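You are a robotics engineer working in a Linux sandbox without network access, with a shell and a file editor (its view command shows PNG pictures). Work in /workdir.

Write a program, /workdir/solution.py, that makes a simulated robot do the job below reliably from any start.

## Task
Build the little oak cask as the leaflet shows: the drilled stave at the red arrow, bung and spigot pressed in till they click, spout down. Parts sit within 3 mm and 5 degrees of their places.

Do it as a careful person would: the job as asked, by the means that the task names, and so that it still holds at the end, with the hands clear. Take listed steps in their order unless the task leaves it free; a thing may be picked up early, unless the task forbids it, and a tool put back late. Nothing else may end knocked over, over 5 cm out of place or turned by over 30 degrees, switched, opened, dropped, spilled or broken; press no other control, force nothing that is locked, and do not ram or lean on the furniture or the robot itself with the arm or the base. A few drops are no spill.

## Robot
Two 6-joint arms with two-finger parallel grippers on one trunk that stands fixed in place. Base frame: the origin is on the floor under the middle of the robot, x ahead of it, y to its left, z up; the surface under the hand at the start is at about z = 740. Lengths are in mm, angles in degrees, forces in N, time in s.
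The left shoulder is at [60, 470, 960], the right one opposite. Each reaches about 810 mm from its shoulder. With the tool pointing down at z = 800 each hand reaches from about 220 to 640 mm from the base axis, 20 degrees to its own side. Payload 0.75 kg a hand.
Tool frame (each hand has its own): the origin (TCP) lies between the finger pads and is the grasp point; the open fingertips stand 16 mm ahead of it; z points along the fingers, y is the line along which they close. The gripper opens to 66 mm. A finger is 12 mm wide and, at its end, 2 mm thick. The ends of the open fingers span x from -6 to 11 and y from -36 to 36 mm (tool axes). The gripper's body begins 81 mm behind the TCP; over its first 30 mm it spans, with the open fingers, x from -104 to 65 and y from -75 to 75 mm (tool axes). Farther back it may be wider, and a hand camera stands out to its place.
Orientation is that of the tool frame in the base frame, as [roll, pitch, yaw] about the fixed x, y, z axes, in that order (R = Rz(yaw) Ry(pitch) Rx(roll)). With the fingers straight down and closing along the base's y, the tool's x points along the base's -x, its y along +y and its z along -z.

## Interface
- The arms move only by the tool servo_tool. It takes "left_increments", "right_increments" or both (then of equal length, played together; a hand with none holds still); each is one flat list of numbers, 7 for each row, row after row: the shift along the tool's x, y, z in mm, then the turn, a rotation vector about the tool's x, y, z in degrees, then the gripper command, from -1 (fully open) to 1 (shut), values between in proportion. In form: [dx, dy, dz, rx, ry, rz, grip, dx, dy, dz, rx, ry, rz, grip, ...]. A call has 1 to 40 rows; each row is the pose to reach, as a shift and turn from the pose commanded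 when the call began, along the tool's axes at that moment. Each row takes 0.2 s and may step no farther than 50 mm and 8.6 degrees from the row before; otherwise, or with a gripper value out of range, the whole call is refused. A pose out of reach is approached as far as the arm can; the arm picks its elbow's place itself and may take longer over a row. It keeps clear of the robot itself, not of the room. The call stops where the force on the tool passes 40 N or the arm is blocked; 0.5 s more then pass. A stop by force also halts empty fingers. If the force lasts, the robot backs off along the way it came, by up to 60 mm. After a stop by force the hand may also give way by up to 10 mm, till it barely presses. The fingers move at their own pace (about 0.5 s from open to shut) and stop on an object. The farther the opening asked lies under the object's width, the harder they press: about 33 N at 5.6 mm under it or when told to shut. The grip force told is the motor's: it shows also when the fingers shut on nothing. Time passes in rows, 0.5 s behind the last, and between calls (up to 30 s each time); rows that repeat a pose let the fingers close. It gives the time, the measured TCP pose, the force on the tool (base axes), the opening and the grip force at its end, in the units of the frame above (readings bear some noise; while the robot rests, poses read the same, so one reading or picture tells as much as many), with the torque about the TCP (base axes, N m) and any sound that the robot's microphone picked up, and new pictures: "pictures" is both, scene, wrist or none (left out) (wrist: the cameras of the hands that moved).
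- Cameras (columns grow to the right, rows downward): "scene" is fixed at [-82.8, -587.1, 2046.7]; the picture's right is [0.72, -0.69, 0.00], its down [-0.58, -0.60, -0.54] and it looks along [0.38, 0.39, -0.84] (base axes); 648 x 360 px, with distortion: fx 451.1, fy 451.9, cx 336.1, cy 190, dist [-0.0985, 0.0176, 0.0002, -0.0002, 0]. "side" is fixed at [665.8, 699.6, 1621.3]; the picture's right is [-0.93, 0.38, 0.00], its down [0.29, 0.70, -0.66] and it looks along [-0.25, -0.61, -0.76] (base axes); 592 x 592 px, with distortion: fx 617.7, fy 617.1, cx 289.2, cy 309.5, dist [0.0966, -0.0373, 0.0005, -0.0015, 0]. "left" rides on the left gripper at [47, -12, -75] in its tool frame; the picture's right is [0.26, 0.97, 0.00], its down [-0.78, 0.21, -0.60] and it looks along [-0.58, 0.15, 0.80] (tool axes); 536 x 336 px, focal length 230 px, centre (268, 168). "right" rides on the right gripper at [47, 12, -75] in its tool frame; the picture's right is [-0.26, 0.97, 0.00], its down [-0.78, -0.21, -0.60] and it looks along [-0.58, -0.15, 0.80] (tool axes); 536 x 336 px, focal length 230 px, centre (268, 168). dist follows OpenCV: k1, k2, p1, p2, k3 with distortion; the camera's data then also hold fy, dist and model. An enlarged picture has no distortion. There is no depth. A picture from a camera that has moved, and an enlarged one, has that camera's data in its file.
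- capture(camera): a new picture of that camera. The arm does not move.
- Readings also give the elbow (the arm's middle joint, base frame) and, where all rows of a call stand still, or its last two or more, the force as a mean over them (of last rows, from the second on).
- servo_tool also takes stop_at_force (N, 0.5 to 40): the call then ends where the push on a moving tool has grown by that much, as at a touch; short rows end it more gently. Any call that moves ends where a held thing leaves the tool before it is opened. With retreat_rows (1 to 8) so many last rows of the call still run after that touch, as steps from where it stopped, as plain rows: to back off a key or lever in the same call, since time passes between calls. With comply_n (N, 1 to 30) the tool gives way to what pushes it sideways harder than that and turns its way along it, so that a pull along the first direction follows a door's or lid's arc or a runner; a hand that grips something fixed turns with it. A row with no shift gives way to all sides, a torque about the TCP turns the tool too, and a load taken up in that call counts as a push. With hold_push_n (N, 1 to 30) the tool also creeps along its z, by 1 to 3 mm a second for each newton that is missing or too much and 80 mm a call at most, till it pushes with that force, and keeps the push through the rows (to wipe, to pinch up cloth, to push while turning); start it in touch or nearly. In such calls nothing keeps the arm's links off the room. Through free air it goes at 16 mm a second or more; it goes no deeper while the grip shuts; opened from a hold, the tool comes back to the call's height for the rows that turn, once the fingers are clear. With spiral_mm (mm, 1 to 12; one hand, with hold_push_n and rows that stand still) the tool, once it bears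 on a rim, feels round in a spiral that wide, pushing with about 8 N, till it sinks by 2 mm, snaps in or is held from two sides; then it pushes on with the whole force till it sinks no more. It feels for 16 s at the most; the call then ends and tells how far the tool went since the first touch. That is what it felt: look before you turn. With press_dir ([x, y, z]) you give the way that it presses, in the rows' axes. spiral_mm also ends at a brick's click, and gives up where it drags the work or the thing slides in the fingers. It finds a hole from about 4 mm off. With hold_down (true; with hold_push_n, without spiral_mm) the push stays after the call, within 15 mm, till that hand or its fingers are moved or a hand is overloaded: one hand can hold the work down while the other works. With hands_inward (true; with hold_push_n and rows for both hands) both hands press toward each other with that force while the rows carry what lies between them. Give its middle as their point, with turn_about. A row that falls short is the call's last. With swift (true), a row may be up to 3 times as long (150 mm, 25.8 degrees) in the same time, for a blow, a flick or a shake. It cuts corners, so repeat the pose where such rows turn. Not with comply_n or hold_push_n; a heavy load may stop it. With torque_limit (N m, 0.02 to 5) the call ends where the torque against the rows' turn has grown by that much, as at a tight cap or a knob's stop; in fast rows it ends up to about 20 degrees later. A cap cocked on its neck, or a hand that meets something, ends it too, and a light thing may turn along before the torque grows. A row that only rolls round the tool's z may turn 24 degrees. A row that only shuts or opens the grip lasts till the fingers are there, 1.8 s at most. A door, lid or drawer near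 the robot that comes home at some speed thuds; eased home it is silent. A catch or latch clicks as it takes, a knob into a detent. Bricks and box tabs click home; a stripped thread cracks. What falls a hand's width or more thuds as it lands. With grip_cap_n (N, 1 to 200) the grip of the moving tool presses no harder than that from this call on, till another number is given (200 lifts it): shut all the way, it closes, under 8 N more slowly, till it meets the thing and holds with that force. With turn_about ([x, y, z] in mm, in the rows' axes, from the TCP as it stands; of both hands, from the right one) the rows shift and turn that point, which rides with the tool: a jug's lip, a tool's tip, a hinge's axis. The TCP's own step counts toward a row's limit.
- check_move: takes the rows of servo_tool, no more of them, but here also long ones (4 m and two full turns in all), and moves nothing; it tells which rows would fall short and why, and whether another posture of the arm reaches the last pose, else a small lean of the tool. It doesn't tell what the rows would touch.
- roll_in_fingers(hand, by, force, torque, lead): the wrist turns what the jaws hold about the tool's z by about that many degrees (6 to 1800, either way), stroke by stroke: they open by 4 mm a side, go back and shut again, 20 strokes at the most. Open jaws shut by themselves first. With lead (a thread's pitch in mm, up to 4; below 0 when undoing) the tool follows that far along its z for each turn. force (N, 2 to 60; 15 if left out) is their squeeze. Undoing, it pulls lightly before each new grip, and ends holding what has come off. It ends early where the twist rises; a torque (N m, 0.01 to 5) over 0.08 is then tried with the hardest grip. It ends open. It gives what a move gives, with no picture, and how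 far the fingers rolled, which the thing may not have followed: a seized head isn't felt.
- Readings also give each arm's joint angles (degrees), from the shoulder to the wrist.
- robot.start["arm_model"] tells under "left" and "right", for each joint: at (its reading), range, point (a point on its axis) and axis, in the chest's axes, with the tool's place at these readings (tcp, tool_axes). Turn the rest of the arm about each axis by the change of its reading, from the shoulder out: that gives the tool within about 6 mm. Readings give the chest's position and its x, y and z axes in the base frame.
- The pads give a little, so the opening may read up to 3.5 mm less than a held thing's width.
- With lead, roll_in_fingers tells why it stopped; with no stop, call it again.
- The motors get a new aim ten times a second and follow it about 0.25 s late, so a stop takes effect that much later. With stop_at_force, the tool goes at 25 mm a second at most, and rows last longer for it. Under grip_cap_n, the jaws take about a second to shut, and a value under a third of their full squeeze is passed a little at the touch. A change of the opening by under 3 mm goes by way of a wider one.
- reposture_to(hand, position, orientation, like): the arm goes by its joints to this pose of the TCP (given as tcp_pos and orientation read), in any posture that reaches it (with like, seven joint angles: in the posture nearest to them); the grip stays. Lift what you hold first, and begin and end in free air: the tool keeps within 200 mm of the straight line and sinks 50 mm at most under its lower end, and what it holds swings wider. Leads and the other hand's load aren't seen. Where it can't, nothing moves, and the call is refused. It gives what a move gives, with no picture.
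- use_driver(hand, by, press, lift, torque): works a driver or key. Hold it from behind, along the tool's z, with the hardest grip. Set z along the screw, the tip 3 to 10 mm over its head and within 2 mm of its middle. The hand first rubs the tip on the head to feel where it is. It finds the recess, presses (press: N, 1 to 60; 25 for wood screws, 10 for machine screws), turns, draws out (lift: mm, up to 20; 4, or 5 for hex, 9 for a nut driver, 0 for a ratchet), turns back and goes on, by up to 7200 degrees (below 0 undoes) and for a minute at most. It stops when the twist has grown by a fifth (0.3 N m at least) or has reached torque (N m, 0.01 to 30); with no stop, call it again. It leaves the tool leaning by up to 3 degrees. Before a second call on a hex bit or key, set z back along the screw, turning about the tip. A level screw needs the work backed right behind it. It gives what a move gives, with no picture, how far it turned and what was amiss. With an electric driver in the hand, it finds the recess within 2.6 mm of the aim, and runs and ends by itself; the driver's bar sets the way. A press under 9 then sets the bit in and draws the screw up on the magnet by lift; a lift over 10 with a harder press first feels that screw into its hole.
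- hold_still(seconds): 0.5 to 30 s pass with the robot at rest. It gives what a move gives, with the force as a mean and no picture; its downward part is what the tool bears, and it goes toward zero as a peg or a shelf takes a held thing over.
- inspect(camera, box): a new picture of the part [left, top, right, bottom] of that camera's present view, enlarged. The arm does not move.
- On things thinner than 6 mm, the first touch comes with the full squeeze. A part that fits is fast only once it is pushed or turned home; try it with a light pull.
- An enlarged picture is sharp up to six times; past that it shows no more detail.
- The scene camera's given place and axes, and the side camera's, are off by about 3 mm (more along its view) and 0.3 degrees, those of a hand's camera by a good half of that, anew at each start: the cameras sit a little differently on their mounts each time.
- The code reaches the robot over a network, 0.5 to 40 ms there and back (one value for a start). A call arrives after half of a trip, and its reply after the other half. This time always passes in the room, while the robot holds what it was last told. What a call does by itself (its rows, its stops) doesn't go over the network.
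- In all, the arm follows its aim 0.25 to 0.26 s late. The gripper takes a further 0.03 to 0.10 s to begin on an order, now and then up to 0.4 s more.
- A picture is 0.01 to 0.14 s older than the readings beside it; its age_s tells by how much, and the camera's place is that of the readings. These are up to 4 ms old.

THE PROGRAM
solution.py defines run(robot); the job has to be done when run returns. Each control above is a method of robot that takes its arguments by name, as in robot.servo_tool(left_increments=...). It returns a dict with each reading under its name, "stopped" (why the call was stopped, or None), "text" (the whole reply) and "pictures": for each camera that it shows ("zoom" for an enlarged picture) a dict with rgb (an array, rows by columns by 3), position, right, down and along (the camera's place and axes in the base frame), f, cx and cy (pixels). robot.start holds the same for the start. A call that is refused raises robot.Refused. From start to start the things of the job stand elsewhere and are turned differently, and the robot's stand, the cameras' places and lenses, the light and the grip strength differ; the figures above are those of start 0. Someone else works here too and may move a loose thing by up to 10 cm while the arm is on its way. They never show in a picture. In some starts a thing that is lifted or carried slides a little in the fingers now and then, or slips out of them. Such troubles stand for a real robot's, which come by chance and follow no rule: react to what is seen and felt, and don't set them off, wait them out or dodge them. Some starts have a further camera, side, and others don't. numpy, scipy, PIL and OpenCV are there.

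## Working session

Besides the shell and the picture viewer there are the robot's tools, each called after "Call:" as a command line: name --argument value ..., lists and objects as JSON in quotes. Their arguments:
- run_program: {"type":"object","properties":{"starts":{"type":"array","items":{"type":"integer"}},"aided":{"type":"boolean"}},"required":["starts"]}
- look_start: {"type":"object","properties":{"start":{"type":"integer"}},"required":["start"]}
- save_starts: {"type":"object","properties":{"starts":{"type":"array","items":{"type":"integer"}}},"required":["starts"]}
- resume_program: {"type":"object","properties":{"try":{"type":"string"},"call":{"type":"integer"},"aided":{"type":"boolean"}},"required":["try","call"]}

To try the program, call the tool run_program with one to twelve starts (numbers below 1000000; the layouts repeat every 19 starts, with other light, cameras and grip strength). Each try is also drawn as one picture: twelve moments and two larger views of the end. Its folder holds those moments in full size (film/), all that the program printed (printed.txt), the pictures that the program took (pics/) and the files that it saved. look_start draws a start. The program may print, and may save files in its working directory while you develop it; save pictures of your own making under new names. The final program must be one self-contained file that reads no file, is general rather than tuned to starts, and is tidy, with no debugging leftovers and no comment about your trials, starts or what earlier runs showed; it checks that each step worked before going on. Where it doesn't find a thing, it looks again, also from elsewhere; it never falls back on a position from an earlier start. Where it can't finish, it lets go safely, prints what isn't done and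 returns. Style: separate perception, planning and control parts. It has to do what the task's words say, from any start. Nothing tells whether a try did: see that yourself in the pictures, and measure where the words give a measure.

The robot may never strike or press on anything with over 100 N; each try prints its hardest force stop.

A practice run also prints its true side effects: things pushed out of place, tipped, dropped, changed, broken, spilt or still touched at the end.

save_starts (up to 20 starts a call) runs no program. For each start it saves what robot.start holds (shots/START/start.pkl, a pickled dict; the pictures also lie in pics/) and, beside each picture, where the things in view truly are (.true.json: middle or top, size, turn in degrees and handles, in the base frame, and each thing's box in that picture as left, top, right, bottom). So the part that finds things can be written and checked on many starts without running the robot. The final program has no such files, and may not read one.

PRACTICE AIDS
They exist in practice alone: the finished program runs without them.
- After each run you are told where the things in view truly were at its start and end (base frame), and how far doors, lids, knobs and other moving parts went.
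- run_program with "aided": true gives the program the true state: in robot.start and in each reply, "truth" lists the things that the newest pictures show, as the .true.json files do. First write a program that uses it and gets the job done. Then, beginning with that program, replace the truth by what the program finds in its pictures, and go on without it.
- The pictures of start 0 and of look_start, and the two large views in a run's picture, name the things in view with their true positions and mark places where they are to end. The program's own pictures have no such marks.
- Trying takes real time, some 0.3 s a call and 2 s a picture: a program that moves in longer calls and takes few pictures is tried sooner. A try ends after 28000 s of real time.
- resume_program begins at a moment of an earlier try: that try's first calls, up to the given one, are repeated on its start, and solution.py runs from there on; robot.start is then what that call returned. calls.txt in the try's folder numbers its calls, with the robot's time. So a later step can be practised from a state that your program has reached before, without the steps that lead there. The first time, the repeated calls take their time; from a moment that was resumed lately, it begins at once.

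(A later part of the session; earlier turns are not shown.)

```bash
cd /workdir && cat src/f_find.py src/g1_plan.py
```

```text
# ======================================================================================
# Perception: finding parts whose place is not known, from several views.
# ======================================================================================

WORK_SPACE = np.array([[TABLE_EDGE - 4, -560, TABLE_LEVEL + 3], [330, 640, 220]])
STRAIGHT_EDGE = Shape(marks=[(np.array([-40 * Z, 40 * Z]), np.array([X, -X]))],
                      blocks=[box(-1, 1, -1, 1, -40, 40)], spacing=7)
LENGTHWISE = (np.abs(STAVE.tangents[:, 2]) > 0.9) & ~STAVE.rounded
STAVE_WAIST = np.flatnonzero(LENGTHWISE & (np.abs(STAVE.points[:, 2] - 75) < 55))[::7]
STAVE_EDGES = np.r_[np.flatnonzero(LENGTHWISE)[::6], np.flatnonzero(np.abs(STAVE.tangents[:, 2]) < 0.9)[::3]]
STAVE_FLIPS = pose([-0.5, 0, 75]) @ turn(180 * np.array([0 * X, X, Y, Z])) @ pose([0.5, 0, -75])
STAVE_STRAY = np.array([1.3, 1.3, 1, 1.3, 1.3, 6])
HOOP_COLOURS = {"iron hoop": (-1.7, 0.35), "steel hoop": (-0.42, 0.17), "brass hoop": (-0.5, 1.4)}


def in_work_space(points):
    return ((points > WORK_SPACE[0]) & (points < WORK_SPACE[1])).all(-1)


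def floor_heights(spots):
    """The height of the kit's topmost surface at each of these spots."""
    heights = np.full(len(spots), TABLE_LEVEL)
    for solid in KIT.solids:
        top = solid.corners[:, 2].max()
        heights[(solid.distance(np.c_[spots, np.full(len(spots), top - 1)]) < 0) & (heights < top)] = top
    return heights


def slides(reach):
    return pose(np.outer(np.arange(-reach, reach + 1, 2.5), Z))


def landmarks(shape, poses):
    """Numbers that lie close together for like poses."""
    return apply(poses, shape.centre + shape.radius * np.array([0.2 * X, 0.6 * Z, -0.6 * Z])).reshape(-1, 9)


def line_coordinates(middles, directions):
    """Numbers that lie close together for pieces of the same line."""
    squares = directions[:, :, None] * directions[:, None, :]
    return np.c_[middles - 0.85 * directions * dot(middles - middles.mean(0), directions)[:, None],
                 45 * squares.reshape(-1, 9)]


def shade_score(views, body, others):
    """How well the light and the dark patches of a body are borne out."""
    points, normals, shades = np.split(body.shape.patches, [3, 6], 1)
    points, normals, score = apply(body.pose, points), normals @ body.pose[:3, :3].T, 0.0
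    for view in views:
        seen = (dot(unit(view.eye - points), normals) > 0.25) & view.shows(points, others)
        score += view.lightness(view.project(points[seen])) @ shades[seen, 0]
    return score


def hoop_metal(views, body, others):
    """Which hoop has the lightness and the warmth of this one's wall."""
    outward = circle(1, 0, 36)
    points = apply(body.pose, body.shape.centre + outward * (body.shape.corners[:, 0].max() - 1))
    colours = [np.zeros((1, 2))]
    for view in views:
        steep = np.abs(dot(unit(view.eye - points), outward @ body.pose[:3, :3].T))
        u, v = np.round(view.project(points[(steep > 0.35) & view.shows(points, others)])).astype(int).T
        red, green, blue = (view.rgb[v, u] + 8.0).T
        colours.append(np.log(np.c_[green / view.middle_shade, red / blue]))
    colour = np.median(np.vstack(colours), 0)
    return min(HOOP_COLOURS, key=lambda name: norm(colour - HOOP_COLOURS[name]))


def drilled_score(views, at, others):
    """How clearly a stave at this pose shows the tap hole and its ring."""
    return refine(views, Body("", TAP_HOLE_ONLY, at), at, doubt(0.6, 0.2), others, (3,)).score


class Search:
    """Views in the kit's frame, with the edges wiped out that the robot and known things explain."""

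    def __init__(self, views, known):
        self.views, self.known = views, []
        self.maps = [self._uncovered_ridges(view) for view in views]
        for body in known:
            self.explain(body)

    @staticmethod
    def _uncovered_ridges(view):
        pixels = np.stack(np.meshgrid(*[np.arange(2, size, 4) for size in view.size]), -1)
        covered = hidden_by(view.occluders, view.eye, view.eye + 2000 * view.rays(pixels), 1.5)
        clear = cv2.resize((~covered).astype(np.uint8), tuple(view.size), interpolation=cv2.INTER_NEAREST)
        return np.clip(view.ridge_maps(1.3) * (200 * clear), -127, 127).astype(np.int8)

    def explain(self, body):
        for view, maps in zip(self.views, self.maps):
            outline = Outline(view, body, self.known)
            pixels, normals, _ = outline.linearise(body.pose)
            reach = 0.7 * body.shape.spacing * view.focal / norm(apply(body.pose, outline.points) - view.eye)
            along = normals[:, ::-1] * [-1, 1] * reach[:, None]
            strokes = np.round(np.stack([pixels - along, pixels + along], 1)).astype(np.int32)
            for k, ridges in enumerate(maps):
                near = strokes[(outline.directions - k + 1) % 8 <= 2]
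                cv2.polylines(ridges.view(np.uint8), list(near), False, 0, 4)
        self.known.append(body)

    def blurred(self):
        """The same search, more forgiving of poses that are a little off."""
        other = copy.copy(self)
        other.maps = [np.array([cv2.GaussianBlur(2 * ridges.astype(np.int16), (0, 0), 2.2) for ridges in maps])
                      for maps in self.maps]
        return other

    def sweep(self, shape, poses, chosen):
        """How much unexplained edge the chosen points of a shape meet at each pose."""
        if len(poses) > 1500:
            return np.concatenate([self.sweep(shape, part, chosen)
                                   for part in np.array_split(poses, len(poses) // 1500 + 1)])
        points, tangents, normal1, normal2 = (rows[chosen].astype(np.float32) for rows in (
            shape.points, shape.tangents, shape.normal1, shape.normal2))
        scores = np.zeros(len(poses), np.float32)
        for view, maps in zip(self.views, self.maps):
            local = (inv(view.pose) @ poses).astype(np.float32)
            eyes = inv(local)[:, :3, 3].astype(np.float32)
            front1, front2 = (eyes @ normal.T > dot(normal, points) for normal in (normal1, normal2))
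            facing = (front1 | front2) & ~(shape.rounded[chosen] & front1 & front2)
            x, y, z = (local[:, k, :3] @ points.T + local[:, k, 3:] for k in range(3))
            dx, dy, dz = (local[:, k, :3] @ tangents.T for k in range(3))
            z = np.maximum(z, 10)
            x, y = x / z, y / z
            length, direction = cv2.cartToPolar(y * dz - dy, dx - x * dz)
            u, v = (np.clip(a * view.focal + (middle + 0.5), 0, size - 1).astype(np.int32)
                    for a, middle, size in zip((x, y), view.middle.tolist(), view.size.tolist()))
            layer = (direction * (8 / np.pi) + 0.5).astype(np.int32) % 8
            met = maps.ravel().take((layer * maps.shape[1] + v) * maps.shape[2] + u)
            scores += dot(met * facing, np.minimum(length * view.focal / z, 1))
        return scores / 200

    def best_variant(self, shape, poses, changes, chosen):
        """For each pose, the best one that these changes make of it, and its score."""
        tried = poses[:, None] @ changes
        scores = self.sweep(shape, tried.reshape(-1, 4, 4), chosen).reshape(len(poses), -1)
        return tried[np.arange(len(poses)), scores.argmax(1)], scores.max(1)

    def climb(self, shape, poses, chosen, stray, samples=40):
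        """Move each pose to a better one nearby."""
        random = np.random.default_rng(0)
        for scale in (1, 0.65, 0.4):
            twists = np.vstack([np.zeros(6), scale * stray * random.normal(size=(samples, 6))])
            poses, scores = self.best_variant(shape, poses, shape.nudged(np.eye(4), twists), chosen)
        return poses, scores

    def overlap(self, shape, poses):
        """How deep the shape lies in the known things at each pose."""
        return np.maximum(-clearance(CORES.get(shape, shape), poses, self.known, 0.0), 0)

    def fit(self, shape, start):
        fit = refine(self.views, Body("", shape, start), start, doubt(3, 4), self.known, (4, 3))
        fit.score += shade_score(self.views, Body("", shape, fit.pose), self.known)
        fit.score -= 8 * max(self.overlap(shape, fit.pose[None])[0] - 3, 0) ** 2
        fit.score *= in_work_space(apply(fit.pose, shape.centre))
        return fit

    def _segments(self, view, maps):
        """The rays through the ends of a view's unexplained straight edges."""
        grey = cv2.convertScaleAbs(np.log(view.rgb[..., 1:].mean(-1) + 25), alpha=105, beta=-338)
        found = cv2.createLineSegmentDetector().detect(grey)[0]
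        ends = np.zeros((0, 2, 2)) if found is None else found.reshape(-1, 2, 2)
        along = ends[:, 1] - ends[:, 0]
        directions = np.round(np.arctan2(along[:, 0], -along[:, 1]) / np.pi * 8).astype(int) % 8
        spots = ends[:, None, 0] + along[:, None] * np.linspace(0.1, 0.9, 9)[:, None]
        u, v = np.clip(spots + 0.5, 0, view.size - 1).astype(int).T
        worth = maps[directions, v, u].mean(0) * (norm(along) - 10)
        return view.rays(ends[[k for k in np.argsort(-worth)[:110] if worth[k] > 0 and norm(along[k]) > 10]])

    def lines(self, most):
        """Straight edges in space, no longer than a stave, as poses with z along them."""
        segments = [(view.eye, self._segments(view, maps)) for view, maps in zip(self.views, self.maps)]
        middles, directions = [0 * Z], [Z]
        for (eye_a, rays_a), (eye_b, rays_b) in itertools.combinations(segments, 2):
            plane_a, plane_b = (unit(np.cross(rays[:, 0], rays[:, 1])) for rays in (rays_a, rays_b))
            a, b = np.nonzero(np.abs(plane_a @ plane_b.T) < 0.98)
            depth_a = (plane_b[b] @ (eye_b - eye_a))[:, None] / dot(rays_a[a], plane_b[b, None])
            depth_b = (plane_a[a] @ (eye_a - eye_b))[:, None] / dot(rays_b[b], plane_a[a, None])
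            ends = np.concatenate([eye_a + rays_a[a] * depth_a[..., None],
                                   eye_b + rays_b[b] * depth_b[..., None]], 1)
            along = unit(ends[:, 1] - ends[:, 0])
            places = dot(ends - ends[:, :1], along[:, None])
            shared = np.minimum(places[:, 2:].max(1), places[:, 1]) - np.maximum(places[:, 2:].min(1), 0)
            good = ((shared > 18) & (np.ptp(places, axis=1) < 175) & (depth_a > 0).all(1)
                    & (depth_b > 0).all(1) & in_work_space(ends.mean(1)))
            middles.append((ends[:, 0] + along * (places.min(1) + places.max(1))[:, None] / 2)[good])
            directions.append(along[good])
        middles, directions = np.vstack(middles), np.vstack(directions)
        poses = frame(middles, directions, [0.48, 0.6, 0.64])
        scores = self.sweep(STRAIGHT_EDGE, poses, slice(None))
        return poses[distinct(line_coordinates(middles, directions), scores, 5, most)]

    def stave_candidates(self, most):
        """Staves laid along the straight edges, and staves that stand in the racks."""
        lines = self.lines(25 * most + 150)
        rolls = turn(np.outer(np.arange(0, 360, 12), Z))
        rolled = [self.best_variant(STAVE, lines, np.vstack([rolls @ pose([-x, y, -75]),
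                                                            rolls @ pose([-x, -y, -75])]), STAVE_WAIST)
                  for x, y in ((STAVE_INSIDE, 14.2), (3.5, 17.6))]
        poses, scores = map(np.concatenate, zip(*rolled))
        poses = poses[distinct(landmarks(STAVE, poses), scores, 10, 14 * most + 60)]
        poses = self.climb(STAVE, poses, STAVE_WAIST, STAVE_STRAY)[0]
        poses = self.best_variant(STAVE, poses, np.vstack([slides(55), slides(55) @ STAVE_FLIPS[1]]), STAVE_EDGES)[0]
        leans = np.array([turn([sideways, lean, 0]) @ turn(way * Z)
                          for way in (0, 180) for lean in range(-7, 8) for sideways in (-2, 0, 2)])
        racked = self.best_variant(STAVE, pose(RACK_SLOTS), leans, STAVE_EDGES)[0]
        return np.vstack([poses[in_work_space(apply(poses, STAVE.centre))], racked])

    def fit_stave(self, start):
        """Fit a stave either end first and either face up."""
        poses = start @ STAVE_FLIPS
        for _ in range(2):
            poses = self.climb(STAVE, poses, STAVE_EDGES, STAVE_STRAY, 60)[0]
            poses, scores = self.best_variant(STAVE, poses, slides(20), STAVE_EDGES)
        fits = [self.fit(STAVE, at) for at in poses[scores >= scores.max() - 0.25 * abs(scores.max())]]
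        return max(fits, key=lambda fit: fit.score)

    def staves(self, wanted):
        """Up to so many staves, the clearest first; each that is found helps to find the next."""
        found = []
        for least in (65, 48, 48):
            pool, misses, before = self.stave_candidates(wanted - len(found)), 0, len(found)
            while len(found) < wanted and misses < 6:
                pool = pool[self.overlap(STAVE, pool) < 7]
                if not len(pool):
                    break
                best = pool[self.sweep(STAVE, pool, STAVE_EDGES).argmax()]
                pool = pool[norm(landmarks(STAVE, pool) - landmarks(STAVE, best)) > 20]
                fit = self.fit_stave(best)
                if fit.score > least:
                    found.append(fit)
                    self.explain(Body("stave", STAVE, fit.pose))
                else:
                    misses += 1
            if len(found) == wanted or (len(found) == before and least < 50):
                break
        return found

    def resting(self, shape, attitudes, zone, most=6):
        """Likely poses of a part that rests within a zone of the kit, turned in one of these ways."""
        spots = np.stack(np.meshgrid(*[np.arange(low, high, 4.0) for low, high in zone.T]), -1).reshape(-1, 2)
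        spots = np.c_[spots, floor_heights(spots)]
        attitudes = attitudes @ pose(-shape.centre)
        attitudes = pose(np.outer(-apply(attitudes, shape.corners)[..., 2].min(1), Z)) @ attitudes
        points = np.flatnonzero(~shape.rounded | (shape.radius > 30))
        coarse, few = self.blurred(), points[::len(points) // 50 + 1]
        poses, scores = map(np.concatenate, zip(*[
            coarse.best_variant(shape, pose(part), attitudes, few)
            for part in np.array_split(spots, len(spots) * len(attitudes) // 20000 + 1)]))
        poses = poses[distinct(apply(poses, shape.centre), scores, 8, 8 * most)]
        stray = np.r_[2, 2, 3, np.full(3, np.clip(300 / shape.radius, 4, 12))]
        poses = coarse.climb(shape, poses, few, stray)[0]
        poses, scores = self.climb(shape, poses, np.arange(0, len(shape.points), len(shape.points) // 150 + 1), stray / 2)
        return poses[distinct(apply(poses, shape.centre), scores, shape.radius / 2, most)]


# ======================================================================================
# Planning: clearances, routes and viewpoints.
# ======================================================================================

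FAR = 25.0
TRAVEL_CLEARANCE = 14.0
JOINT_COST = np.array([1, 1, 1, 0.5, 0.6, 0.35])
REST = {"left": np.array([-15.0, -30, 105, 0, 85, 0]), "right": np.array([15.0, -30, 105, 0, 85, 0])}


def clearance(shape, poses, obstacles, far=FAR):
    """For each pose of a shape, its least distance from the obstacles, up to far."""
    least = np.full(len(poses), far)
    middles = apply(poses, shape.centre)
    for obstacle in obstacles:
        near = np.flatnonzero(norm(middles - obstacle.centre) < shape.radius + obstacle.shape.radius + far)
        if not len(near):
            continue
        relative = inv(obstacle.pose) @ poses[near]
        for piece in shape.bulk:
            centres = apply(relative, piece.centre)
            for solid in obstacle.shape.bulk:
                close = (solid.distance(centres) < piece.radius + least[near]) & (least[near] > -6)
                if close.any():
                    found = solid.distance(apply(relative[close], piece.skin)).min(1)
                    least[near[close]] = np.minimum(least[near[close]], found)
    return least


def hand_clearance(tools, opening, obstacles):
    """The room around a hand at each pose; its body has to keep farther off than its fingers."""
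    fingers = [clearance(FINGERS[side], tools @ pose(np.multiply.outer(side * opening / 2, Y)), obstacles)
               for side in (1, -1)]
    return np.min([*fingers, clearance(PALM, tools, obstacles, FAR + 6) - 6], 0)


class Planner:
    def __init__(self, world):
        self.world = world
        self.random = np.random.default_rng(1)
        self.unseen_height = STAVE_HEIGHT

    def room(self, without=()):
        """The floor, and then everything else that is in nobody's hand."""
        kit = self.world.kit
        return [Body("floor", FLOOR, kit.pose), Body("fixtures", FIXTURES, kit.pose),
                *[thing for thing in self.world.things if thing.holder is None and thing not in (kit, *without)]]

    def surroundings(self, hand, without=()):
        """The room, the other arm and what that holds."""
        return (self.room(without) + self.world.arm(OTHER[hand])
                + [thing for thing in self.world.held_by(OTHER[hand]) if thing not in without])

    def forearms(self, hand, joints):
        return arm_bodies(hand, *self.world.reach(hand, joints), 0)[3].pose

    def arm_clearance(self, hand, joints, obstacles, opening=None, laden=True):
        """The room around the arm and what it holds, in each of these postures."""
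        world = self.world
        opening = world.opening[hand] if opening is None else opening
        tools = world.reach(hand, joints)[0]
        gaps = [hand_clearance(tools, opening, obstacles + [STAND]),
                clearance(LIMB, self.forearms(hand, joints), obstacles, FAR + 10) - 10]
        gaps += [clearance(thing.shape, tools @ inv(world.tool(hand)) @ thing.pose, obstacles + [STAND])
                 for thing in world.held_by(hand) if laden]
        return np.min(gaps, 0)

    def headroom(self, hand, joints):
        """How far the hand and what it holds stay above the height that unseen things may reach."""
        world = self.world
        bodies = hand_bodies(hand, world.tool(hand), FULL_OPENING) + world.held_by(hand)
        corners = np.vstack([apply(inv(world.tool(hand)) @ body.pose, body.shape.corners) for body in bodies])
        return apply(world.reach(hand, joints)[0], corners)[..., 2].min(-1) - world.kit.pose[2, 3] - self.unseen_height

    def line(self, hand, tools):
        """Postures that lead the tool straight through these poses, or None if there are none."""
        steps = []
        for a, b in zip([self.world.tool(hand), *tools], tools):
            mm, degrees = gap(a, b)
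            count = int(max(mm / 12, degrees / 4)) + 1
            steps += list(nudged(a, np.outer(np.arange(1, count + 1) / count, twist_between(a, b))))
        joints = np.vstack([self.world.joints[hand], self.world.posture(hand, np.array(steps))])
        smooth = np.abs(np.diff(joints, axis=0)).max() < 25
        return joints[1:] if smooth and room_to_move(joints[1:]).min() > -4 else None

    def route(self, hand, goal, opening=None):
        """Postures that lead to the goal clear of everything, or None."""
        start, obstacles = self.world.joints[hand], self.surroundings(hand)
        ends = np.array([start, goal])
        tight = np.minimum(self.arm_clearance(hand, ends, obstacles, opening), TRAVEL_CLEARANCE) - 1.5
        end_tools, low = self.world.reach(hand, ends)[0], self.headroom(hand, ends) - 6

        def passable(a, b):
            steps = np.linspace(a, b, int(np.abs((b - a) * JOINT_COST).sum() / 2.5) + 3)
            away = norm(self.world.reach(hand, steps)[0][:, None, :3, 3] - end_tools[:, :3, 3])
            away = np.maximum(away - 15, 0)
            return ((self.headroom(hand, steps) >= np.minimum((low + away / 3).min(1), 0)).all()
                    and (self.arm_clearance(hand, steps, obstacles, opening)
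                         >= np.minimum((tight + away / 5).min(1), TRAVEL_CLEARANCE)).all())

        if passable(start, goal):
            return ends[1:]
        backed = [pose(up * Z) @ tool @ pose(-back * Z) for tool in end_tools
                  for up, back in ((0, 50), (50, 0), (120, 0), (50, 70), (200, 0), (120, 120))]
        between = start + self.random.random((40, 1)) * (goal - start)
        between += self.random.normal([0, -18, 0, 0, 0, 0], [12, 14, 18, 20, 20, 25], (40, 6))
        stops = np.vstack([self.world.posture(hand, np.array(backed)), between, REST[hand]])
        stops = np.clip(stops, JOINT_LOW, JOINT_HIGH)
        stops = np.vstack([ends, stops[self.arm_clearance(hand, stops, obstacles, opening) >= tight.min()]])
        costs, known = norm((stops[:, None] - stops) * JOINT_COST) + 5, set()
        costs[0, 1] = costs[1, 0] = np.inf
        for _ in range(150):
            before = dijkstra(costs, indices=1, return_predecessors=True)[1]
            if before[0] < 0:
                break
            way = [0]
            while way[-1] != 1:
                way.append(before[way[-1]])
            for a, b in zip(way, way[1:]):
                if (a, b) not in known and not passable(stops[a], stops[b]):
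                    costs[a, b] = costs[b, a] = np.inf
                    break
                known.add((a, b))
            else:
                return stops[way[1:]]
        return None

    def viewpoint(self, hand, points, known, scenery, obstacles, distances, elevations, opening=FULL_OPENING):
        """The posture from which the hand's camera adds most to what is known of the points.

        known holds each point's information matrix. Returns (posture, gain) or None.
        """
        world, count = self.world, 2500
        weight = 1 / np.trace(known, axis1=1, axis2=2)
        targets = points[self.random.choice(len(points), count, p=weight / weight.sum())]
        steep = np.radians(self.random.uniform(*elevations, count))[:, None]
        looks = heading(self.random.uniform(-180, 180, count)) * np.cos(steep) - Z * np.sin(steep)
        eyes = targets - looks * self.random.uniform(*distances, count)[:, None]
        in_picture = np.c_[self.random.uniform([-0.3, -0.5], [0.5, -0.05], (count, 2)), np.ones(count)]
        cameras = frame(eyes, looks, self.random.normal(size=(count, 3))) @ inv(frame(0 * Z, in_picture, Y))
        joints = world.posture(hand, cameras @ inv(world.mount(hand)))
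        usable = np.flatnonzero(room_to_move(joints) > 3)
        usable = usable[self.headroom(hand, joints[usable]) > 0][:300]
        joints, cameras = joints[usable], cameras[usable]
        local = apply(inv(cameras), points)
        seen = (np.abs(local[..., :2]) < local[..., 2:] * [1.05, 0.66]).all(-1)
        own = hand_bodies(hand, inv(world.mount(hand)), opening)[1:]
        own += [Body(hand, thing.shape, inv(world.camera(hand)) @ thing.pose) for thing in world.held_by(hand)]
        seen[seen] = ~hidden_by(own, np.zeros(3), local[seen], 2.0)
        eyes, spots = np.broadcast_arrays(cameras[:, None, :3, 3], points)
        seen[seen] = ~hidden_by(scenery, eyes[seen], spots[seen])
        gains = (np.linalg.slogdet(known + bearing_information(eyes, spots) * seen[..., None, None])[1]
                 - np.linalg.slogdet(known)[1]).mean(1)
        effort = norm((joints - world.joints[hand]) * JOINT_COST)
        order = np.argsort(-gains * (1 - effort / 900))
        for batch in np.array_split(order, 8):
            if len(batch):
                free = batch[self.arm_clearance(hand, joints[batch], obstacles, opening) >= FAR]
                if len(free):
                    return joints[free[0]], gains[free[0]]
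        return None


def bearing_information(eyes, points):
    """What a look from each eye tells of each point's place, in units of a look from 300 mm."""
    rays = points - eyes
    across = np.eye(3) - unit(rays)[..., None] * unit(rays)[..., None, :]
    return across * (300 / np.maximum(norm(rays), 150))[..., None, None] ** 2
```

```bash
cd /workdir && cat src/g2_grips.py src/h_control.py
```

```text
# ======================================================================================
# Planning: how each part can be gripped, and the chain of grips from where it lies to its seat.
# ======================================================================================

TIP = 16.0
STAND_OFF = 60.0
JOINT_MARGIN = 3.0
HAND_OVER_COST = 2.0


@dataclass
class Grip:
    """The tool's pose in a part's frame, the width between the pads, and how unwelcome it is."""
    pose: np.ndarray
    width: float
    cost: float = 0.0
    hand: str = None
    family: int = -1
    opening: float = FULL_OPENING
    way_out: np.ndarray = None


def grips_about(contact, closing, width, depths=(10,), cost=0.0):
    """Grips from all sides that close along one line; depth is how far the fingertips pass it."""
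    square = frame(contact, Z if abs(closing @ Z) < 0.9 else X, closing)
    return [Grip(square @ turn(side * Y) @ turn(flip * Z) @ pose([-PAD[0], 0, depth - TIP]), width,
                 cost + 0.12 * (max(depths) - depth))
            for side in range(0, 360, 15) for flip in (0, 180) for depth in depths]


def stave_radius(height):
    radii, _, tops = np.array(STAVE_STEPS).T
    return radii[np.searchsorted(tops, height)]


def stave_grips():
    """Grips across a stave's thickness and across its width."""
    grips = []
    for height in (30, 58, 86, 110, 135, 142):
        radius = stave_radius(height)
        outside, corner = radius - SLOT_RADIUS, radius * heading(17.4) - SLOT_RADIUS * X
        grips += grips_about([(outside + STAVE_INSIDE) / 2, 0, height], X, outside - STAVE_INSIDE,
                             cost=0.3 * (height > 140))
        grips += grips_about([corner[0], 0, height], Y, 2 * corner[1], (7,), 0.2 + 0.4 * (height > 140))
    return grips


def slanted_stave_grips(edgewise, count=50000):
    """The poses, widths and costs of grips that are shallow or askew, across the width or the thickness."""
    random = np.random.default_rng(3)
    height, inset, side = random.uniform([4, -1, 0], [146, 1, 360], (count, 3)).T
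    limits = np.array([[42], [30], [4]] if edgewise else [[25], [55], [6]])
    skew, roll, aside = limits * random.uniform(-1, 1, (3, count)) * random.random((3, count)) ** 0.7
    outside, edge = (stave_radius(height)[:, None] * heading(17.4) - SLOT_RADIUS * X).T[:2]
    if edgewise:
        axis, face, middle, half = 0, (STAVE_INSIDE, outside), np.c_[outside - 3 + 7 * inset, aside], edge
        widths = 2 * half / np.cos(np.radians(skew)) + 0.3 * np.abs(skew)
        costs = (skew / 16) ** 2 + (roll / 20) ** 2
    else:
        half = (outside + 2.5 - STAVE_INSIDE) / 2
        axis, face, middle = 1, (-14.2, 14.2), np.c_[STAVE_INSIDE + half + aside, 15 * inset]
        widths = 2 * half + 0.3 * (np.abs(skew) + np.abs(roll))
        costs = (skew / 16) ** 2 + (roll / 28) ** 2
    poses = pose(np.c_[middle, height], spin(2, 90 * axis) @ spin(0, skew) @ spin(2, roll) @ spin(1, side)
                 @ spin(2, 180 * random.integers(2, size=count))) @ pose([-4, 0, 5 - TIP])
    pads = np.array([apply(poses @ pose(np.outer(way * half, Y)), box(-1, 8.8, 0, 0, -5, 15.5))[..., axis]
                     for way in (1, -1)])
    bite = (np.minimum(pads.max(2), face[1]) - np.maximum(pads.min(2), face[0])).min(0) / (1 + axis)
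    costs += 0.4 + 0.3 * np.maximum(8 - bite, 0) + np.abs(aside) / 8 + 0.05 * np.maximum(np.abs(height - 75) - 58, 0)
    return poses[bite > 3], widths[bite > 3], costs[bite > 3]


class Kind:
    """What is common to parts of one sort: their shape, their grips and how they come to rest."""

    def __init__(self, shape, grips, rests=(), spin_step=360):
        self.shape, self._grips = shape, grips
        self.spins = turn(np.outer(np.arange(0, 360, spin_step), Z))
        self.rests = np.array([turn(way * Z) @ turn(rest) for rest in rests
                               for way in range(0, 360, 360 if spin_step < 360 and not np.any(rest % 180) else 20)])

    @cached_property
    def grips(self):
        """Those grips in which only the pads touch the part, numbered by family."""
        tools = np.array([grip.pose for grip in self._grips])
        widths = np.array([grip.width for grip in self._grips])
        part = [Body("", Shape(blocks=[solid.corners for solid in self.shape.solids]), np.eye(4))]
        fits = hand_clearance(tools, widths + 5, part) > 0.5
        return [replace(grip, family=k) for k, grip in enumerate(itertools.compress(self._grips, fits))]

    def all_grips(self):
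        return [replace(grip, pose=spin @ grip.pose) for spin in self.spins for grip in self.grips]

    @cached_property
    def first_grips(self):
        """The poses, widths, costs and families of all grips by which the part may be taken up."""
        table = [np.array(column) for column in zip(*[(g.pose, g.width, g.cost, g.family) for g in self.all_grips()])]
        if self.shape in (STAVE, TAP_STAVE):
            for slanted in map(slanted_stave_grips, (True, False)):
                table = map(np.concatenate, zip(table, (*slanted, np.full(len(slanted[0]), -1))))
        return list(table)


def hoop_kind(shape):
    radius, _, height = shape.corners.max(0)
    grips = [grip for grip in grips_about([radius - 1, 0, height - 3], X, 2.1, (6,)) if grip.pose[2, 2] < -0.3]
    return Kind(shape, grips, [0 * X], 15)


KINDS = {
    "stick": Kind(STICK, [grip for height in (40, 80, 106) for grip in grips_about(height * Z, Y, 17.2, (7,))],
                  [90 * X], 30),
    "tap stave": Kind(TAP_STAVE, stave_grips()),
    "stave": Kind(STAVE, stave_grips()),
    **{name: hoop_kind(shape) for name, shape in HOOPS.items()},
    "lid": Kind(LID, grips_about(17.5 * Z, Y, 40, (8, 5)), [0 * X, 180 * X], 30),
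    "bung": Kind(BUNG, grips_about(8 * Z, Y, 27.8, (8, 5)), [0 * X, 68 * X, 180 * X], 30),
    "spigot": Kind(SPIGOT, grips_about([-21, 0, 1], Y, 15, (7, 4)) + grips_about([-15, 0, 7.1], Z, 29.1, (5, 2), 1),
                   [90 * X, -90 * X]),
}


@dataclass
class Seat:
    """Where a part belongs: its pose in the frame of its host, and how it gets there.

    It enters along way, with tip first, for a length of engage, if the tip is within play of the
    line; before that it comes from aside. It may be let go short of the seat by any of shorts.
    """
    host: Thing
    goal: np.ndarray
    way: np.ndarray
    tip: np.ndarray
    engage: float
    play: float
    shorts: tuple = (0,)
    aside: np.ndarray = field(default_factory=lambda: 0 * X)

    def at(self, height, aside=0.0):
        return self.host.pose @ self.goal @ pose(aside * self.aside - height * self.way)

    def miss(self, thing):
        """How far the part's tip is from its place: short of it, and off its line; and its slant."""
        relative = inv(self.at(0)) @ thing.pose
        offset = apply(relative, self.tip) - self.tip
        is_round = len(KINDS[thing.name].spins) > 1
        return (-offset @ self.way, norm(np.cross(offset, self.way)),
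                angle(relative[:3, 2], Z) if is_round else norm(rotvec(relative)))


@dataclass
class Placing:
    """A way to seat a held part: how it is spun, where it is let go and how the hand leaves."""
    cost: float
    spin: np.ndarray
    short: float
    opening: float
    way_out: np.ndarray


def strain(joints):
    """A cost for postures near the joints' ends; infinite for those that can't be."""
    room = room_to_move(joints)
    return np.where(room > JOINT_MARGIN, 0.08 * np.maximum(14 - room, 0), np.inf)


def cheapest_first(costs, size, most):
    """The indices of the finite costs, in batches."""
    order = np.argsort(costs)[:min(np.isfinite(costs).sum(), most)]
    return [order[k:k + size] for k in range(0, len(order), size)]


class GripPlanner:
    def __init__(self, planner):
        self.planner, self.world = planner, planner.world
        random = np.random.default_rng(2)
        self.meetings = pose(random.uniform([310, -170, 880], [520, 170, 1080], (2000, 3)),
                             Rotation.random(2000, random).as_matrix())

    def _strain(self, hand, *tool_poses):
        """The worst strain over several stacks of tool poses; later stacks are tried where needed."""
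        worst = np.where(room_to_move(backward(hand, tool_poses[0])) > -6, 0, np.inf)
        for tools in tool_poses:
            live = np.flatnonzero(np.isfinite(worst))
            if len(live):
                worst[live] = np.maximum(worst[live], strain(self.world.posture(hand, tools[live])))
        return worst

    def _open_hand(self, hand, tools, widths, thing, obstacles, margins):
        """For a hand that comes to or leaves these poses: the cost, its opening and its way out."""
        best = np.full(len(tools), np.inf), np.zeros(len(tools)), np.zeros((len(tools), 3))
        floor, firm = obstacles[:1], obstacles[1:]
        back = -tools[:, :3, 2]
        for margin in margins:
            openings = np.minimum(widths + margin, FULL_OPENING)
            inside = hand_clearance(tools, openings, floor) + 2
            for bodies, slack in ((firm, 0), ([thing], 2)):
                live = np.flatnonzero(inside > 0.8)
                inside[live] = np.minimum(inside[live], hand_clearance(tools[live], openings[live], bodies) + slack)
            for ways in (back, unit(back + 2 * Z)):
                cost, room = np.full(len(tools), 0.08 * (margins[0] - margin) + 0.1 * (ways is not back)), inside.copy()
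                for distance in (8, 20, 38, STAND_OFF):
                    live = np.flatnonzero((room > 0.8) & (cost + 0.3 * np.maximum(4 - room, 0) < best[0]))
                    moved = pose(distance * ways[live]) @ tools[live]
                    room[live] = np.min([room[live], hand_clearance(moved, openings[live], firm) - distance / 20,
                                         hand_clearance(moved, openings[live], [thing]) + 2], 0)
                cost[live] += self._strain(hand, moved)
                cost += np.where(room > 0.8, 0.3 * np.maximum(4 - room, 0), np.inf)
                better = cost < best[0]
                for kept, new in zip(best, (cost, openings, ways)):
                    kept[better] = new[better]
        live = np.flatnonzero(np.isfinite(best[0]))
        if len(live):
            forearms = self.planner.forearms(hand, self.world.posture(hand, tools[live]))
            best[0][live[clearance(LIMB, forearms, obstacles) < 12]] = np.inf
        return best

    def is_pinned(self, thing):
        """Whether another part lies on this one."""
        others = [other for other in self.world.things if other.name in KINDS and other is not thing]
        room = clearance(thing.shape, pose(np.outer([0, 8, 16, 28, 45], Z)) @ thing.pose, others)
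        return room[1:].min() < min(room[0], 0) - 2.5

    def ways_to_take(self, thing, lasts, shunned=()):
        """Grips for a part where it lies, above all those that are among the lasts as well."""
        poses, widths, costs, families = KINDS[thing.name].first_grips
        tools, ways = thing.pose @ poses, []
        obstacles = self.planner.room([thing]) + [STAND]
        for place in shunned:
            costs = costs + 1.5 * (norm(apply(tools, -30 * Z) - apply(place, -30 * Z)) < 20)
        for hand in HANDS:
            own, live = np.full(len(tools), np.inf), np.flatnonzero(tools[:, 2, 2] < 0.3)
            own[live] = costs[live] + self._strain(hand, tools[live], pose(30 * Z) @ tools[live])
            onward = np.where(np.isin(families, [grip.family for grip in lasts if grip.hand == hand]), 0, HAND_OVER_COST)
            found = []
            for batch in cheapest_first(own + onward, 150, 2400):
                found += [Grip(poses[k], widths[k], own[k] + cost, hand, families[k], opening, way_out)
                          for k, cost, opening, way_out in zip(batch, *self._open_hand(
                              hand, tools[batch], widths[batch], thing, obstacles, (18, 12, 7))) if np.isfinite(cost)]
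                if len(found) > 30:
                    break
            ways += found
        return ways

    def placings(self, hand, thing, grips, seat, most=120):
        """For each grip, the best way in which this hand can seat the part with it, or None."""
        spins = KINDS[thing.name].spins
        held = (spins[:, None] @ np.array([grip.pose for grip in grips])).reshape(-1, 4, 4)
        widths, costs = np.tile([(grip.width, grip.cost) for grip in grips], (len(spins), 1)).T
        obstacles = self.planner.room([thing]) + [STAND]
        coming = [seat.at(seat.engage + 3) @ held, seat.at(seat.engage + 3, 1) @ held,
                  seat.at(seat.engage + 20, 1) @ held]
        costs = costs + self._strain(hand, *coming, seat.at(seat.shorts[-1]) @ held)
        by_grip = costs.reshape(len(spins), -1)
        by_grip[by_grip > np.sort(by_grip, 0)[:5][-1]] = np.inf
        for tools in coming:
            live = np.flatnonzero(np.isfinite(costs))
            costs[live[hand_clearance(tools[live], widths[live], obstacles) < 3]] = np.inf
        best = [None] * len(grips)
        for rank, short in enumerate(seat.shorts):
            live = [k for k in np.argsort(costs) if np.isfinite(costs[k]) and not best[k % len(grips)]][:most]
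            found = self._open_hand(hand, seat.at(short) @ held[live], widths[live],
                                    Body("", thing.shape, seat.at(short)), obstacles, (12, 7)) if live else ()
            for k, cost, opening, way_out in zip(live, *found):
                cost, j = cost + costs[k] + 0.5 * rank, k % len(grips)
                if cost < (best[j].cost if best[j] else np.inf):
                    best[j] = Placing(cost, spins[k // len(grips)], short, opening, way_out)
        return best

    def ways_to_seat(self, thing, seat):
        """The grips, one of each family, from which a hand can seat the part."""
        grips = KINDS[thing.name].grips
        return [replace(grip, hand=hand, cost=placing.cost) for hand in HANDS
                for grip, placing in zip(grips, self.placings(hand, thing, grips, seat)) if placing]

    def _meeting_strain(self, shape, grip):
        tools = self.meetings @ pose(-shape.centre) @ grip.pose
        joints = backward(grip.hand, tools) - self.world.state[self.world.arm_slots[grip.hand]][OFFSET]
        return strain(joints) + np.where(room_to_move(joints) > 8, 0, np.inf)

    @staticmethod
    def _room_between(giver, takers):
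        """How far each taker's hand stays from the giver's, as the one comes and the other leaves."""
        tools, openings = np.array([grip.pose for grip in takers]), np.array([grip.width + 16 for grip in takers])
        return np.min([hand_clearance(tools @ pose(-b * Z), openings,
                                      hand_bodies("", giver.pose @ pose(-a * Z), giver.width + 14))
                       for a, b in ((0, 0), (0, 30), (30, 0))], 0)

    def meeting(self, thing, giver, taker, strains):
        """The pose at which the part can pass from one grip to the other, or None."""
        planner, world = self.planner, self.world
        costs = strains + (self.meetings[:, 2, 3] - 880) / 200
        parts = self.meetings[[k for k in np.argsort(costs)[:30] if np.isfinite(costs[k])]] @ pose(-thing.shape.centre)
        obstacles = planner.room([thing])
        for grip, back in itertools.product((giver, taker), (0, STAND_OFF)):
            if len(parts):
                joints = world.posture(grip.hand, parts @ grip.pose @ pose(-back * Z))
                parts = parts[(room_to_move(joints) > JOINT_MARGIN) & (clearance(thing.shape, parts, obstacles) > 24)
                              & (planner.arm_clearance(grip.hand, joints, obstacles, FULL_OPENING, False) > 20)]
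        for part in parts:
            giving = arm_bodies(giver.hand, *world.reach(giver.hand, world.posture(giver.hand, part @ giver.pose)), 40)
            taking = world.posture(taker.hand, part @ taker.pose @ pose(np.outer([0, -STAND_OFF], Z)))
            if (planner.arm_clearance(taker.hand, taking, giving[3:], FULL_OPENING, False).min() > 20
                    and clearance(LIMB, planner.forearms(taker.hand, taking), giving).min() > 24):
                return part
        return None

    def _passes(self, thing, givers, takers):
        """Yield (cost, giver, taker, strains) for the pairs of grips that may meet."""
        reach = {}

        def strains_of(grip):
            if id(grip) not in reach:
                reach[id(grip)] = self._meeting_strain(thing.shape, grip)
            return reach[id(grip)]

        for giver in givers:
            others = [taker for taker in takers if taker.hand != giver.hand]
            for taker, room in zip(others, self._room_between(giver, others) if others else ()):
                if room > 12:
                    strains = strains_of(giver) + strains_of(taker)
                    count = np.isfinite(strains).sum()
                    if count:
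                        yield HAND_OVER_COST + 0.08 * (FAR - room) + 1 / count + strains.min(), giver, taker, strains

    def chain(self, thing, firsts, lasts):
        """The cheapest row of grips from one of the firsts to a family of the lasts.

        Returns (cost, first grip, the grip that takes over from it or None, where they meet) or None.
        """
        kind, last_cost = KINDS[thing.name], {(grip.hand, grip.family): grip.cost for grip in lasts}
        direct = [(grip.cost + last_cost[grip.hand, grip.family], grip, None, None)
                  for grip in firsts if (grip.hand, grip.family) in last_cost]
        best = min(direct, key=lambda plan: plan[0], default=None)
        if not firsts or not lasts or (best and best[0] < 2.5 + min(g.cost for g in firsts) + min(last_cost.values())):
            return best
        firsts, lasts = varied(firsts, 10), varied(lasts, 10)
        lasts = [replace(grip, pose=spin @ grip.pose) for grip in lasts for spin in kind.spins[::3]]
        plans = [(giver.cost + cost + taker.cost, giver, taker, strains)
                 for cost, giver, taker, strains in self._passes(thing, firsts, lasts)]
        found = self._first_workable(thing, plans)
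        if not found and not best:
            middles = [replace(grip, hand=hand) for hand in HANDS for grip in kind.all_grips() if grip.cost < 0.25]
            middles = [middles[k] for k in self.planner.random.permutation(len(middles))[:140]]
            onward = {}
            for cost, last, middle, strains in self._passes(thing, lasts, middles):
                if np.isfinite(strains).sum() > 3:
                    onward[id(middle)] = min(onward.get(id(middle), np.inf), cost + last.cost)
            plans = [(giver.cost + cost + taker.cost + onward[id(taker)], giver, taker, strains)
                     for cost, giver, taker, strains in self._passes(thing, firsts, [g for g in middles if id(g) in onward])]
            found = self._first_workable(thing, plans)
        return min(filter(None, (best, found)), key=lambda plan: plan[0], default=None)

    def _first_workable(self, thing, plans):
        for cost, giver, taker, strains in sorted(plans, key=lambda plan: plan[0])[:25]:
            part = self.meeting(thing, giver, taker, strains)
            if part is not None:
                return cost, giver, taker, part
        return None


def varied(grips, most):
    """The cheapest grips of each hand, leaving out those much like a cheaper one."""
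    chosen = []
    for hand in HANDS:
        own = [grip for grip in grips if grip.hand == hand]
        if own:
            places = apply(np.array([grip.pose for grip in own]), np.array([0 * X, -50 * Z, 30 * X])).reshape(-1, 9)
            chosen += [own[k] for k in distinct(places, -np.array([grip.cost for grip in own]), 24, most)]
    return chosen


# ======================================================================================
# Control: moving the soft arms, working the grippers and taking pictures.
# ======================================================================================

FRICTION_LAG = np.array([0.26, 0.75, 0.42, 0.2, 0.17, 0.27])
LEAST_STEP = 0.7
SHUT = 0.0


class Lag:
    """A Kalman filter, for each joint, of how far its aim has to lead it: for its load and for its friction."""

    def __init__(self):
        self.state = np.c_[np.zeros(6), FRICTION_LAG]
        self.spread = np.array([np.diag([0.3, 0.25 * size]) ** 2 for size in FRICTION_LAG])

    def lead(self, ways):
        return self.state[:, 0] + ways * self.state[:, 1]

    def learn(self, lead, steps):
        """Take in the lead that is left after these steps; only joints that ran at the end tell anything."""
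        travel = min(np.abs(steps.sum(0)[:5]).max(), 40)
        self.spread[:, 0, 0] += 0.04 ** 2 + (travel * np.array([0.001, 0.012, 0.008, 0.012, 0.008, 0.003])) ** 2
        slopes = np.c_[np.ones(6), np.sign(steps[-1])]
        along = (self.spread @ slopes[..., None])[..., 0]
        gain = along / (dot(slopes, along) + 0.13 ** 2)[:, None] * (np.abs(steps[-1]) > 0.4)[:, None]
        self.state += gain * (lead - dot(slopes, self.state))[:, None]
        self.spread -= gain[:, :, None] * along[:, None, :]


class Setback(Exception):
    """A step didn't work; the work can go on from a new look at things."""


class Lost(Setback):
    def __init__(self, thing):
        super().__init__(f"the {thing.name} isn't where it was")
        self.thing = thing


class Driver:
    """Plays joint paths as servo rows, leading each joint by the lag that friction gives it."""

    def __init__(self, robot, world):
        self.robot, self.world, self.reply = robot, world, robot.start
        self.aim = dict(world.joints)
        self.lag = {hand: Lag() for hand in HANDS}
        self.opening = {hand: FULL_OPENING for hand in HANDS}
        self.aim_is_known = {hand: False for hand in HANDS}

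    def _take(self, reply):
        self.reply = reply
        self.world.read(reply)

    def regain_aim(self, hand):
        """In free air, set the commanded pose to the present one, so that it is known again."""
        if not self.aim_is_known[hand]:
            joints = self.world.joints[hand]
            try:
                self._take(self.robot.reposture_to(hand=hand, position=list(self.reply[hand + "_tcp_pos"]),
                                                   orientation=list(self.reply[hand + "_orientation"])))
                self.aim[hand], self.aim_is_known[hand] = joints, True
            except self.robot.Refused:
                pass

    def _play(self, hand, aims, **options):
        """Send commanded postures as rows. Returns whether all of them ran."""
        for first in range(0, len(aims), 40):
            rows = inv(forward(hand, self.aim[hand])[0]) @ forward(hand, aims[first:first + 40])[0]
            grip = np.full(len(rows), 1 - 2 * self.opening[hand] / FULL_OPENING)
            increments = np.c_[rows[:, :3, 3], rotvec(rows), grip].ravel().tolist()
            self._take(self.robot.servo_tool(**{hand + "_increments": increments}, **options))
            if self.reply["stopped"]:
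                self.aim[hand], self.aim_is_known[hand] = self.world.joints[hand], False
                return False
            self.aim[hand] = aims[first:first + 40][-1]
        return True

    def _in_rows(self, hand, path, leads, pace):
        """The aims, row by row, for a path: before each leg the aim takes its lead, then it goes pace mm a row."""
        joints = self.world.joints[hand]
        stops = np.c_[np.repeat([joints, *path], 2, 0)[:-1], np.repeat([self.aim[hand] - joints, *leads], 2, 0)[1:]]
        fine = np.vstack([stops[:1], *[np.linspace(a, b, 30)[1:] for a, b in zip(stops, stops[1:])]])
        tools = forward(hand, fine[:, :6])[0]
        mm, degrees = gap(tools[:-1], tools[1:])
        effort = np.max([mm / pace, degrees / min(7.2, pace / 3),
                         (np.abs(np.diff(fine, axis=0)) / np.repeat([11, 0.9], 6)).max(1)], 0)
        done = np.r_[0, np.cumsum(effort + 1e-9)]
        marks = np.linspace(0, done[-1], int(done[-1]) + 2)[1:]
        if pace > 6:
            marks = np.r_[marks[:-1], done[-1] - marks[0] * np.array([0.45, 0.15, 0])]
        rows = np.column_stack([np.interp(marks, done, column) for column in fine.T])
        return rows[:, :6] + rows[:, 6:]

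    def follow(self, hand, path, pace=38.0, opening=None, in_touch=False, **options):
        """Lead the readings through these postures. Returns whether the move ran to its end."""
        if opening is not None:
            self.opening[hand] = opening
        path, lag = np.atleast_2d(path), self.lag[hand]
        steps = np.diff(np.vstack([self.world.joints[hand], path]), axis=0)
        ways = np.clip(steps / np.minimum(0.15, 0.1 * np.abs(steps).max(1, keepdims=True) + 1e-6), -1, 1)
        finished = self._play(hand, self._in_rows(hand, path, lag.lead(ways), pace), **options)
        if finished and not in_touch:
            if np.abs(self.world.joints[hand] - path[-1]).max() > 4:
                self.aim_is_known[hand] = False
                return False
            lag.learn(self.aim[hand] - self.world.joints[hand], steps)
        return finished

    def grip(self, hand, opening):
        self.opening[hand] = opening
        self._play(hand, np.array([self.aim[hand]] * 3))
        return self.world.opening[hand]

    def outlook(self, camera):
        """A stand-in view that tells where things would appear in the camera's picture."""
        return self.world.view(camera, self.robot.start["pictures"][camera])

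    def picture(self, camera, around=None):
        """A new view; with points to look around, an enlarged one of their surroundings."""
        if around is None:
            return self.world.view(camera, self.robot.capture(camera=camera)["pictures"][camera])
        whole = self.outlook(camera)
        pixels = whole.project(around)
        low, high = pixels.min(0), pixels.max(0)
        half = whole.size / 2 * np.clip(((high - low + 8) / whole.size).max(), 1 / 6, 1)
        middle = np.clip((low + high) / 2, half, whole.size - half)
        frame_box = np.r_[middle - half, middle + half].astype(int).tolist()
        return self.world.view(camera, self.robot.inspect(camera=camera, box=frame_box)["pictures"]["zoom"])


class Mover(Driver):
    """Moves that keep clear of what the world knows."""

    def __init__(self, robot, planner):
        super().__init__(robot, planner.world)
        self.planner = planner

    def go(self, hand, joints, opening=None):
        """Travel to a posture; the other arm makes way if it has to."""
        widest = None if opening is None else max(opening, self.world.opening[hand])
        route = self.planner.route(hand, joints, widest)
        if route is None and joints is not REST[hand]:
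            self.park(OTHER[hand])
            route = self.planner.route(hand, joints, widest)
        if route is None:
            raise Setback(f"no way for the {hand} arm")
        if not self.follow(hand, route, opening=opening):
            raise Setback(f"the {hand} arm was stopped on its way")
        if not self.aim_is_known[hand]:
            self.regain_aim(hand)
            self.follow(hand, joints)

    def go_to(self, hand, tool, opening=None):
        joints = self.world.posture(hand, tool)
        if room_to_move(joints) < -2:
            raise Setback(f"a pose is out of the {hand} arm's reach")
        self.go(hand, joints, opening)

    def park(self, hand):
        if np.abs(self.world.joints[hand] - REST[hand]).max() > 2:
            self.go(hand, REST[hand])

    def slide(self, hand, *tools, pace=12.0, **options):
        """Lead the tool straight through these poses."""
        path = self.planner.line(hand, tools)
        if path is None:
            raise Setback(f"the {hand} arm can't follow a line")
        if not self.follow(hand, path, pace, **options):
            raise Setback(f"the {hand} hand was stopped")

    def land(self, hand, start, tool, pace=3.0, **options):
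        """Come to a pose from about a start, with every joint running: one that is to move just a little sticks."""
        first, last = self.world.posture(hand, np.array([start, tool]))
        first = last - np.copysign(np.maximum(np.abs(last - first), LEAST_STEP), last - first)
        if not (self.follow(hand, first, 10) and self.follow(hand, last, pace, **options)):
            raise Setback(f"the {hand} hand was stopped")
```

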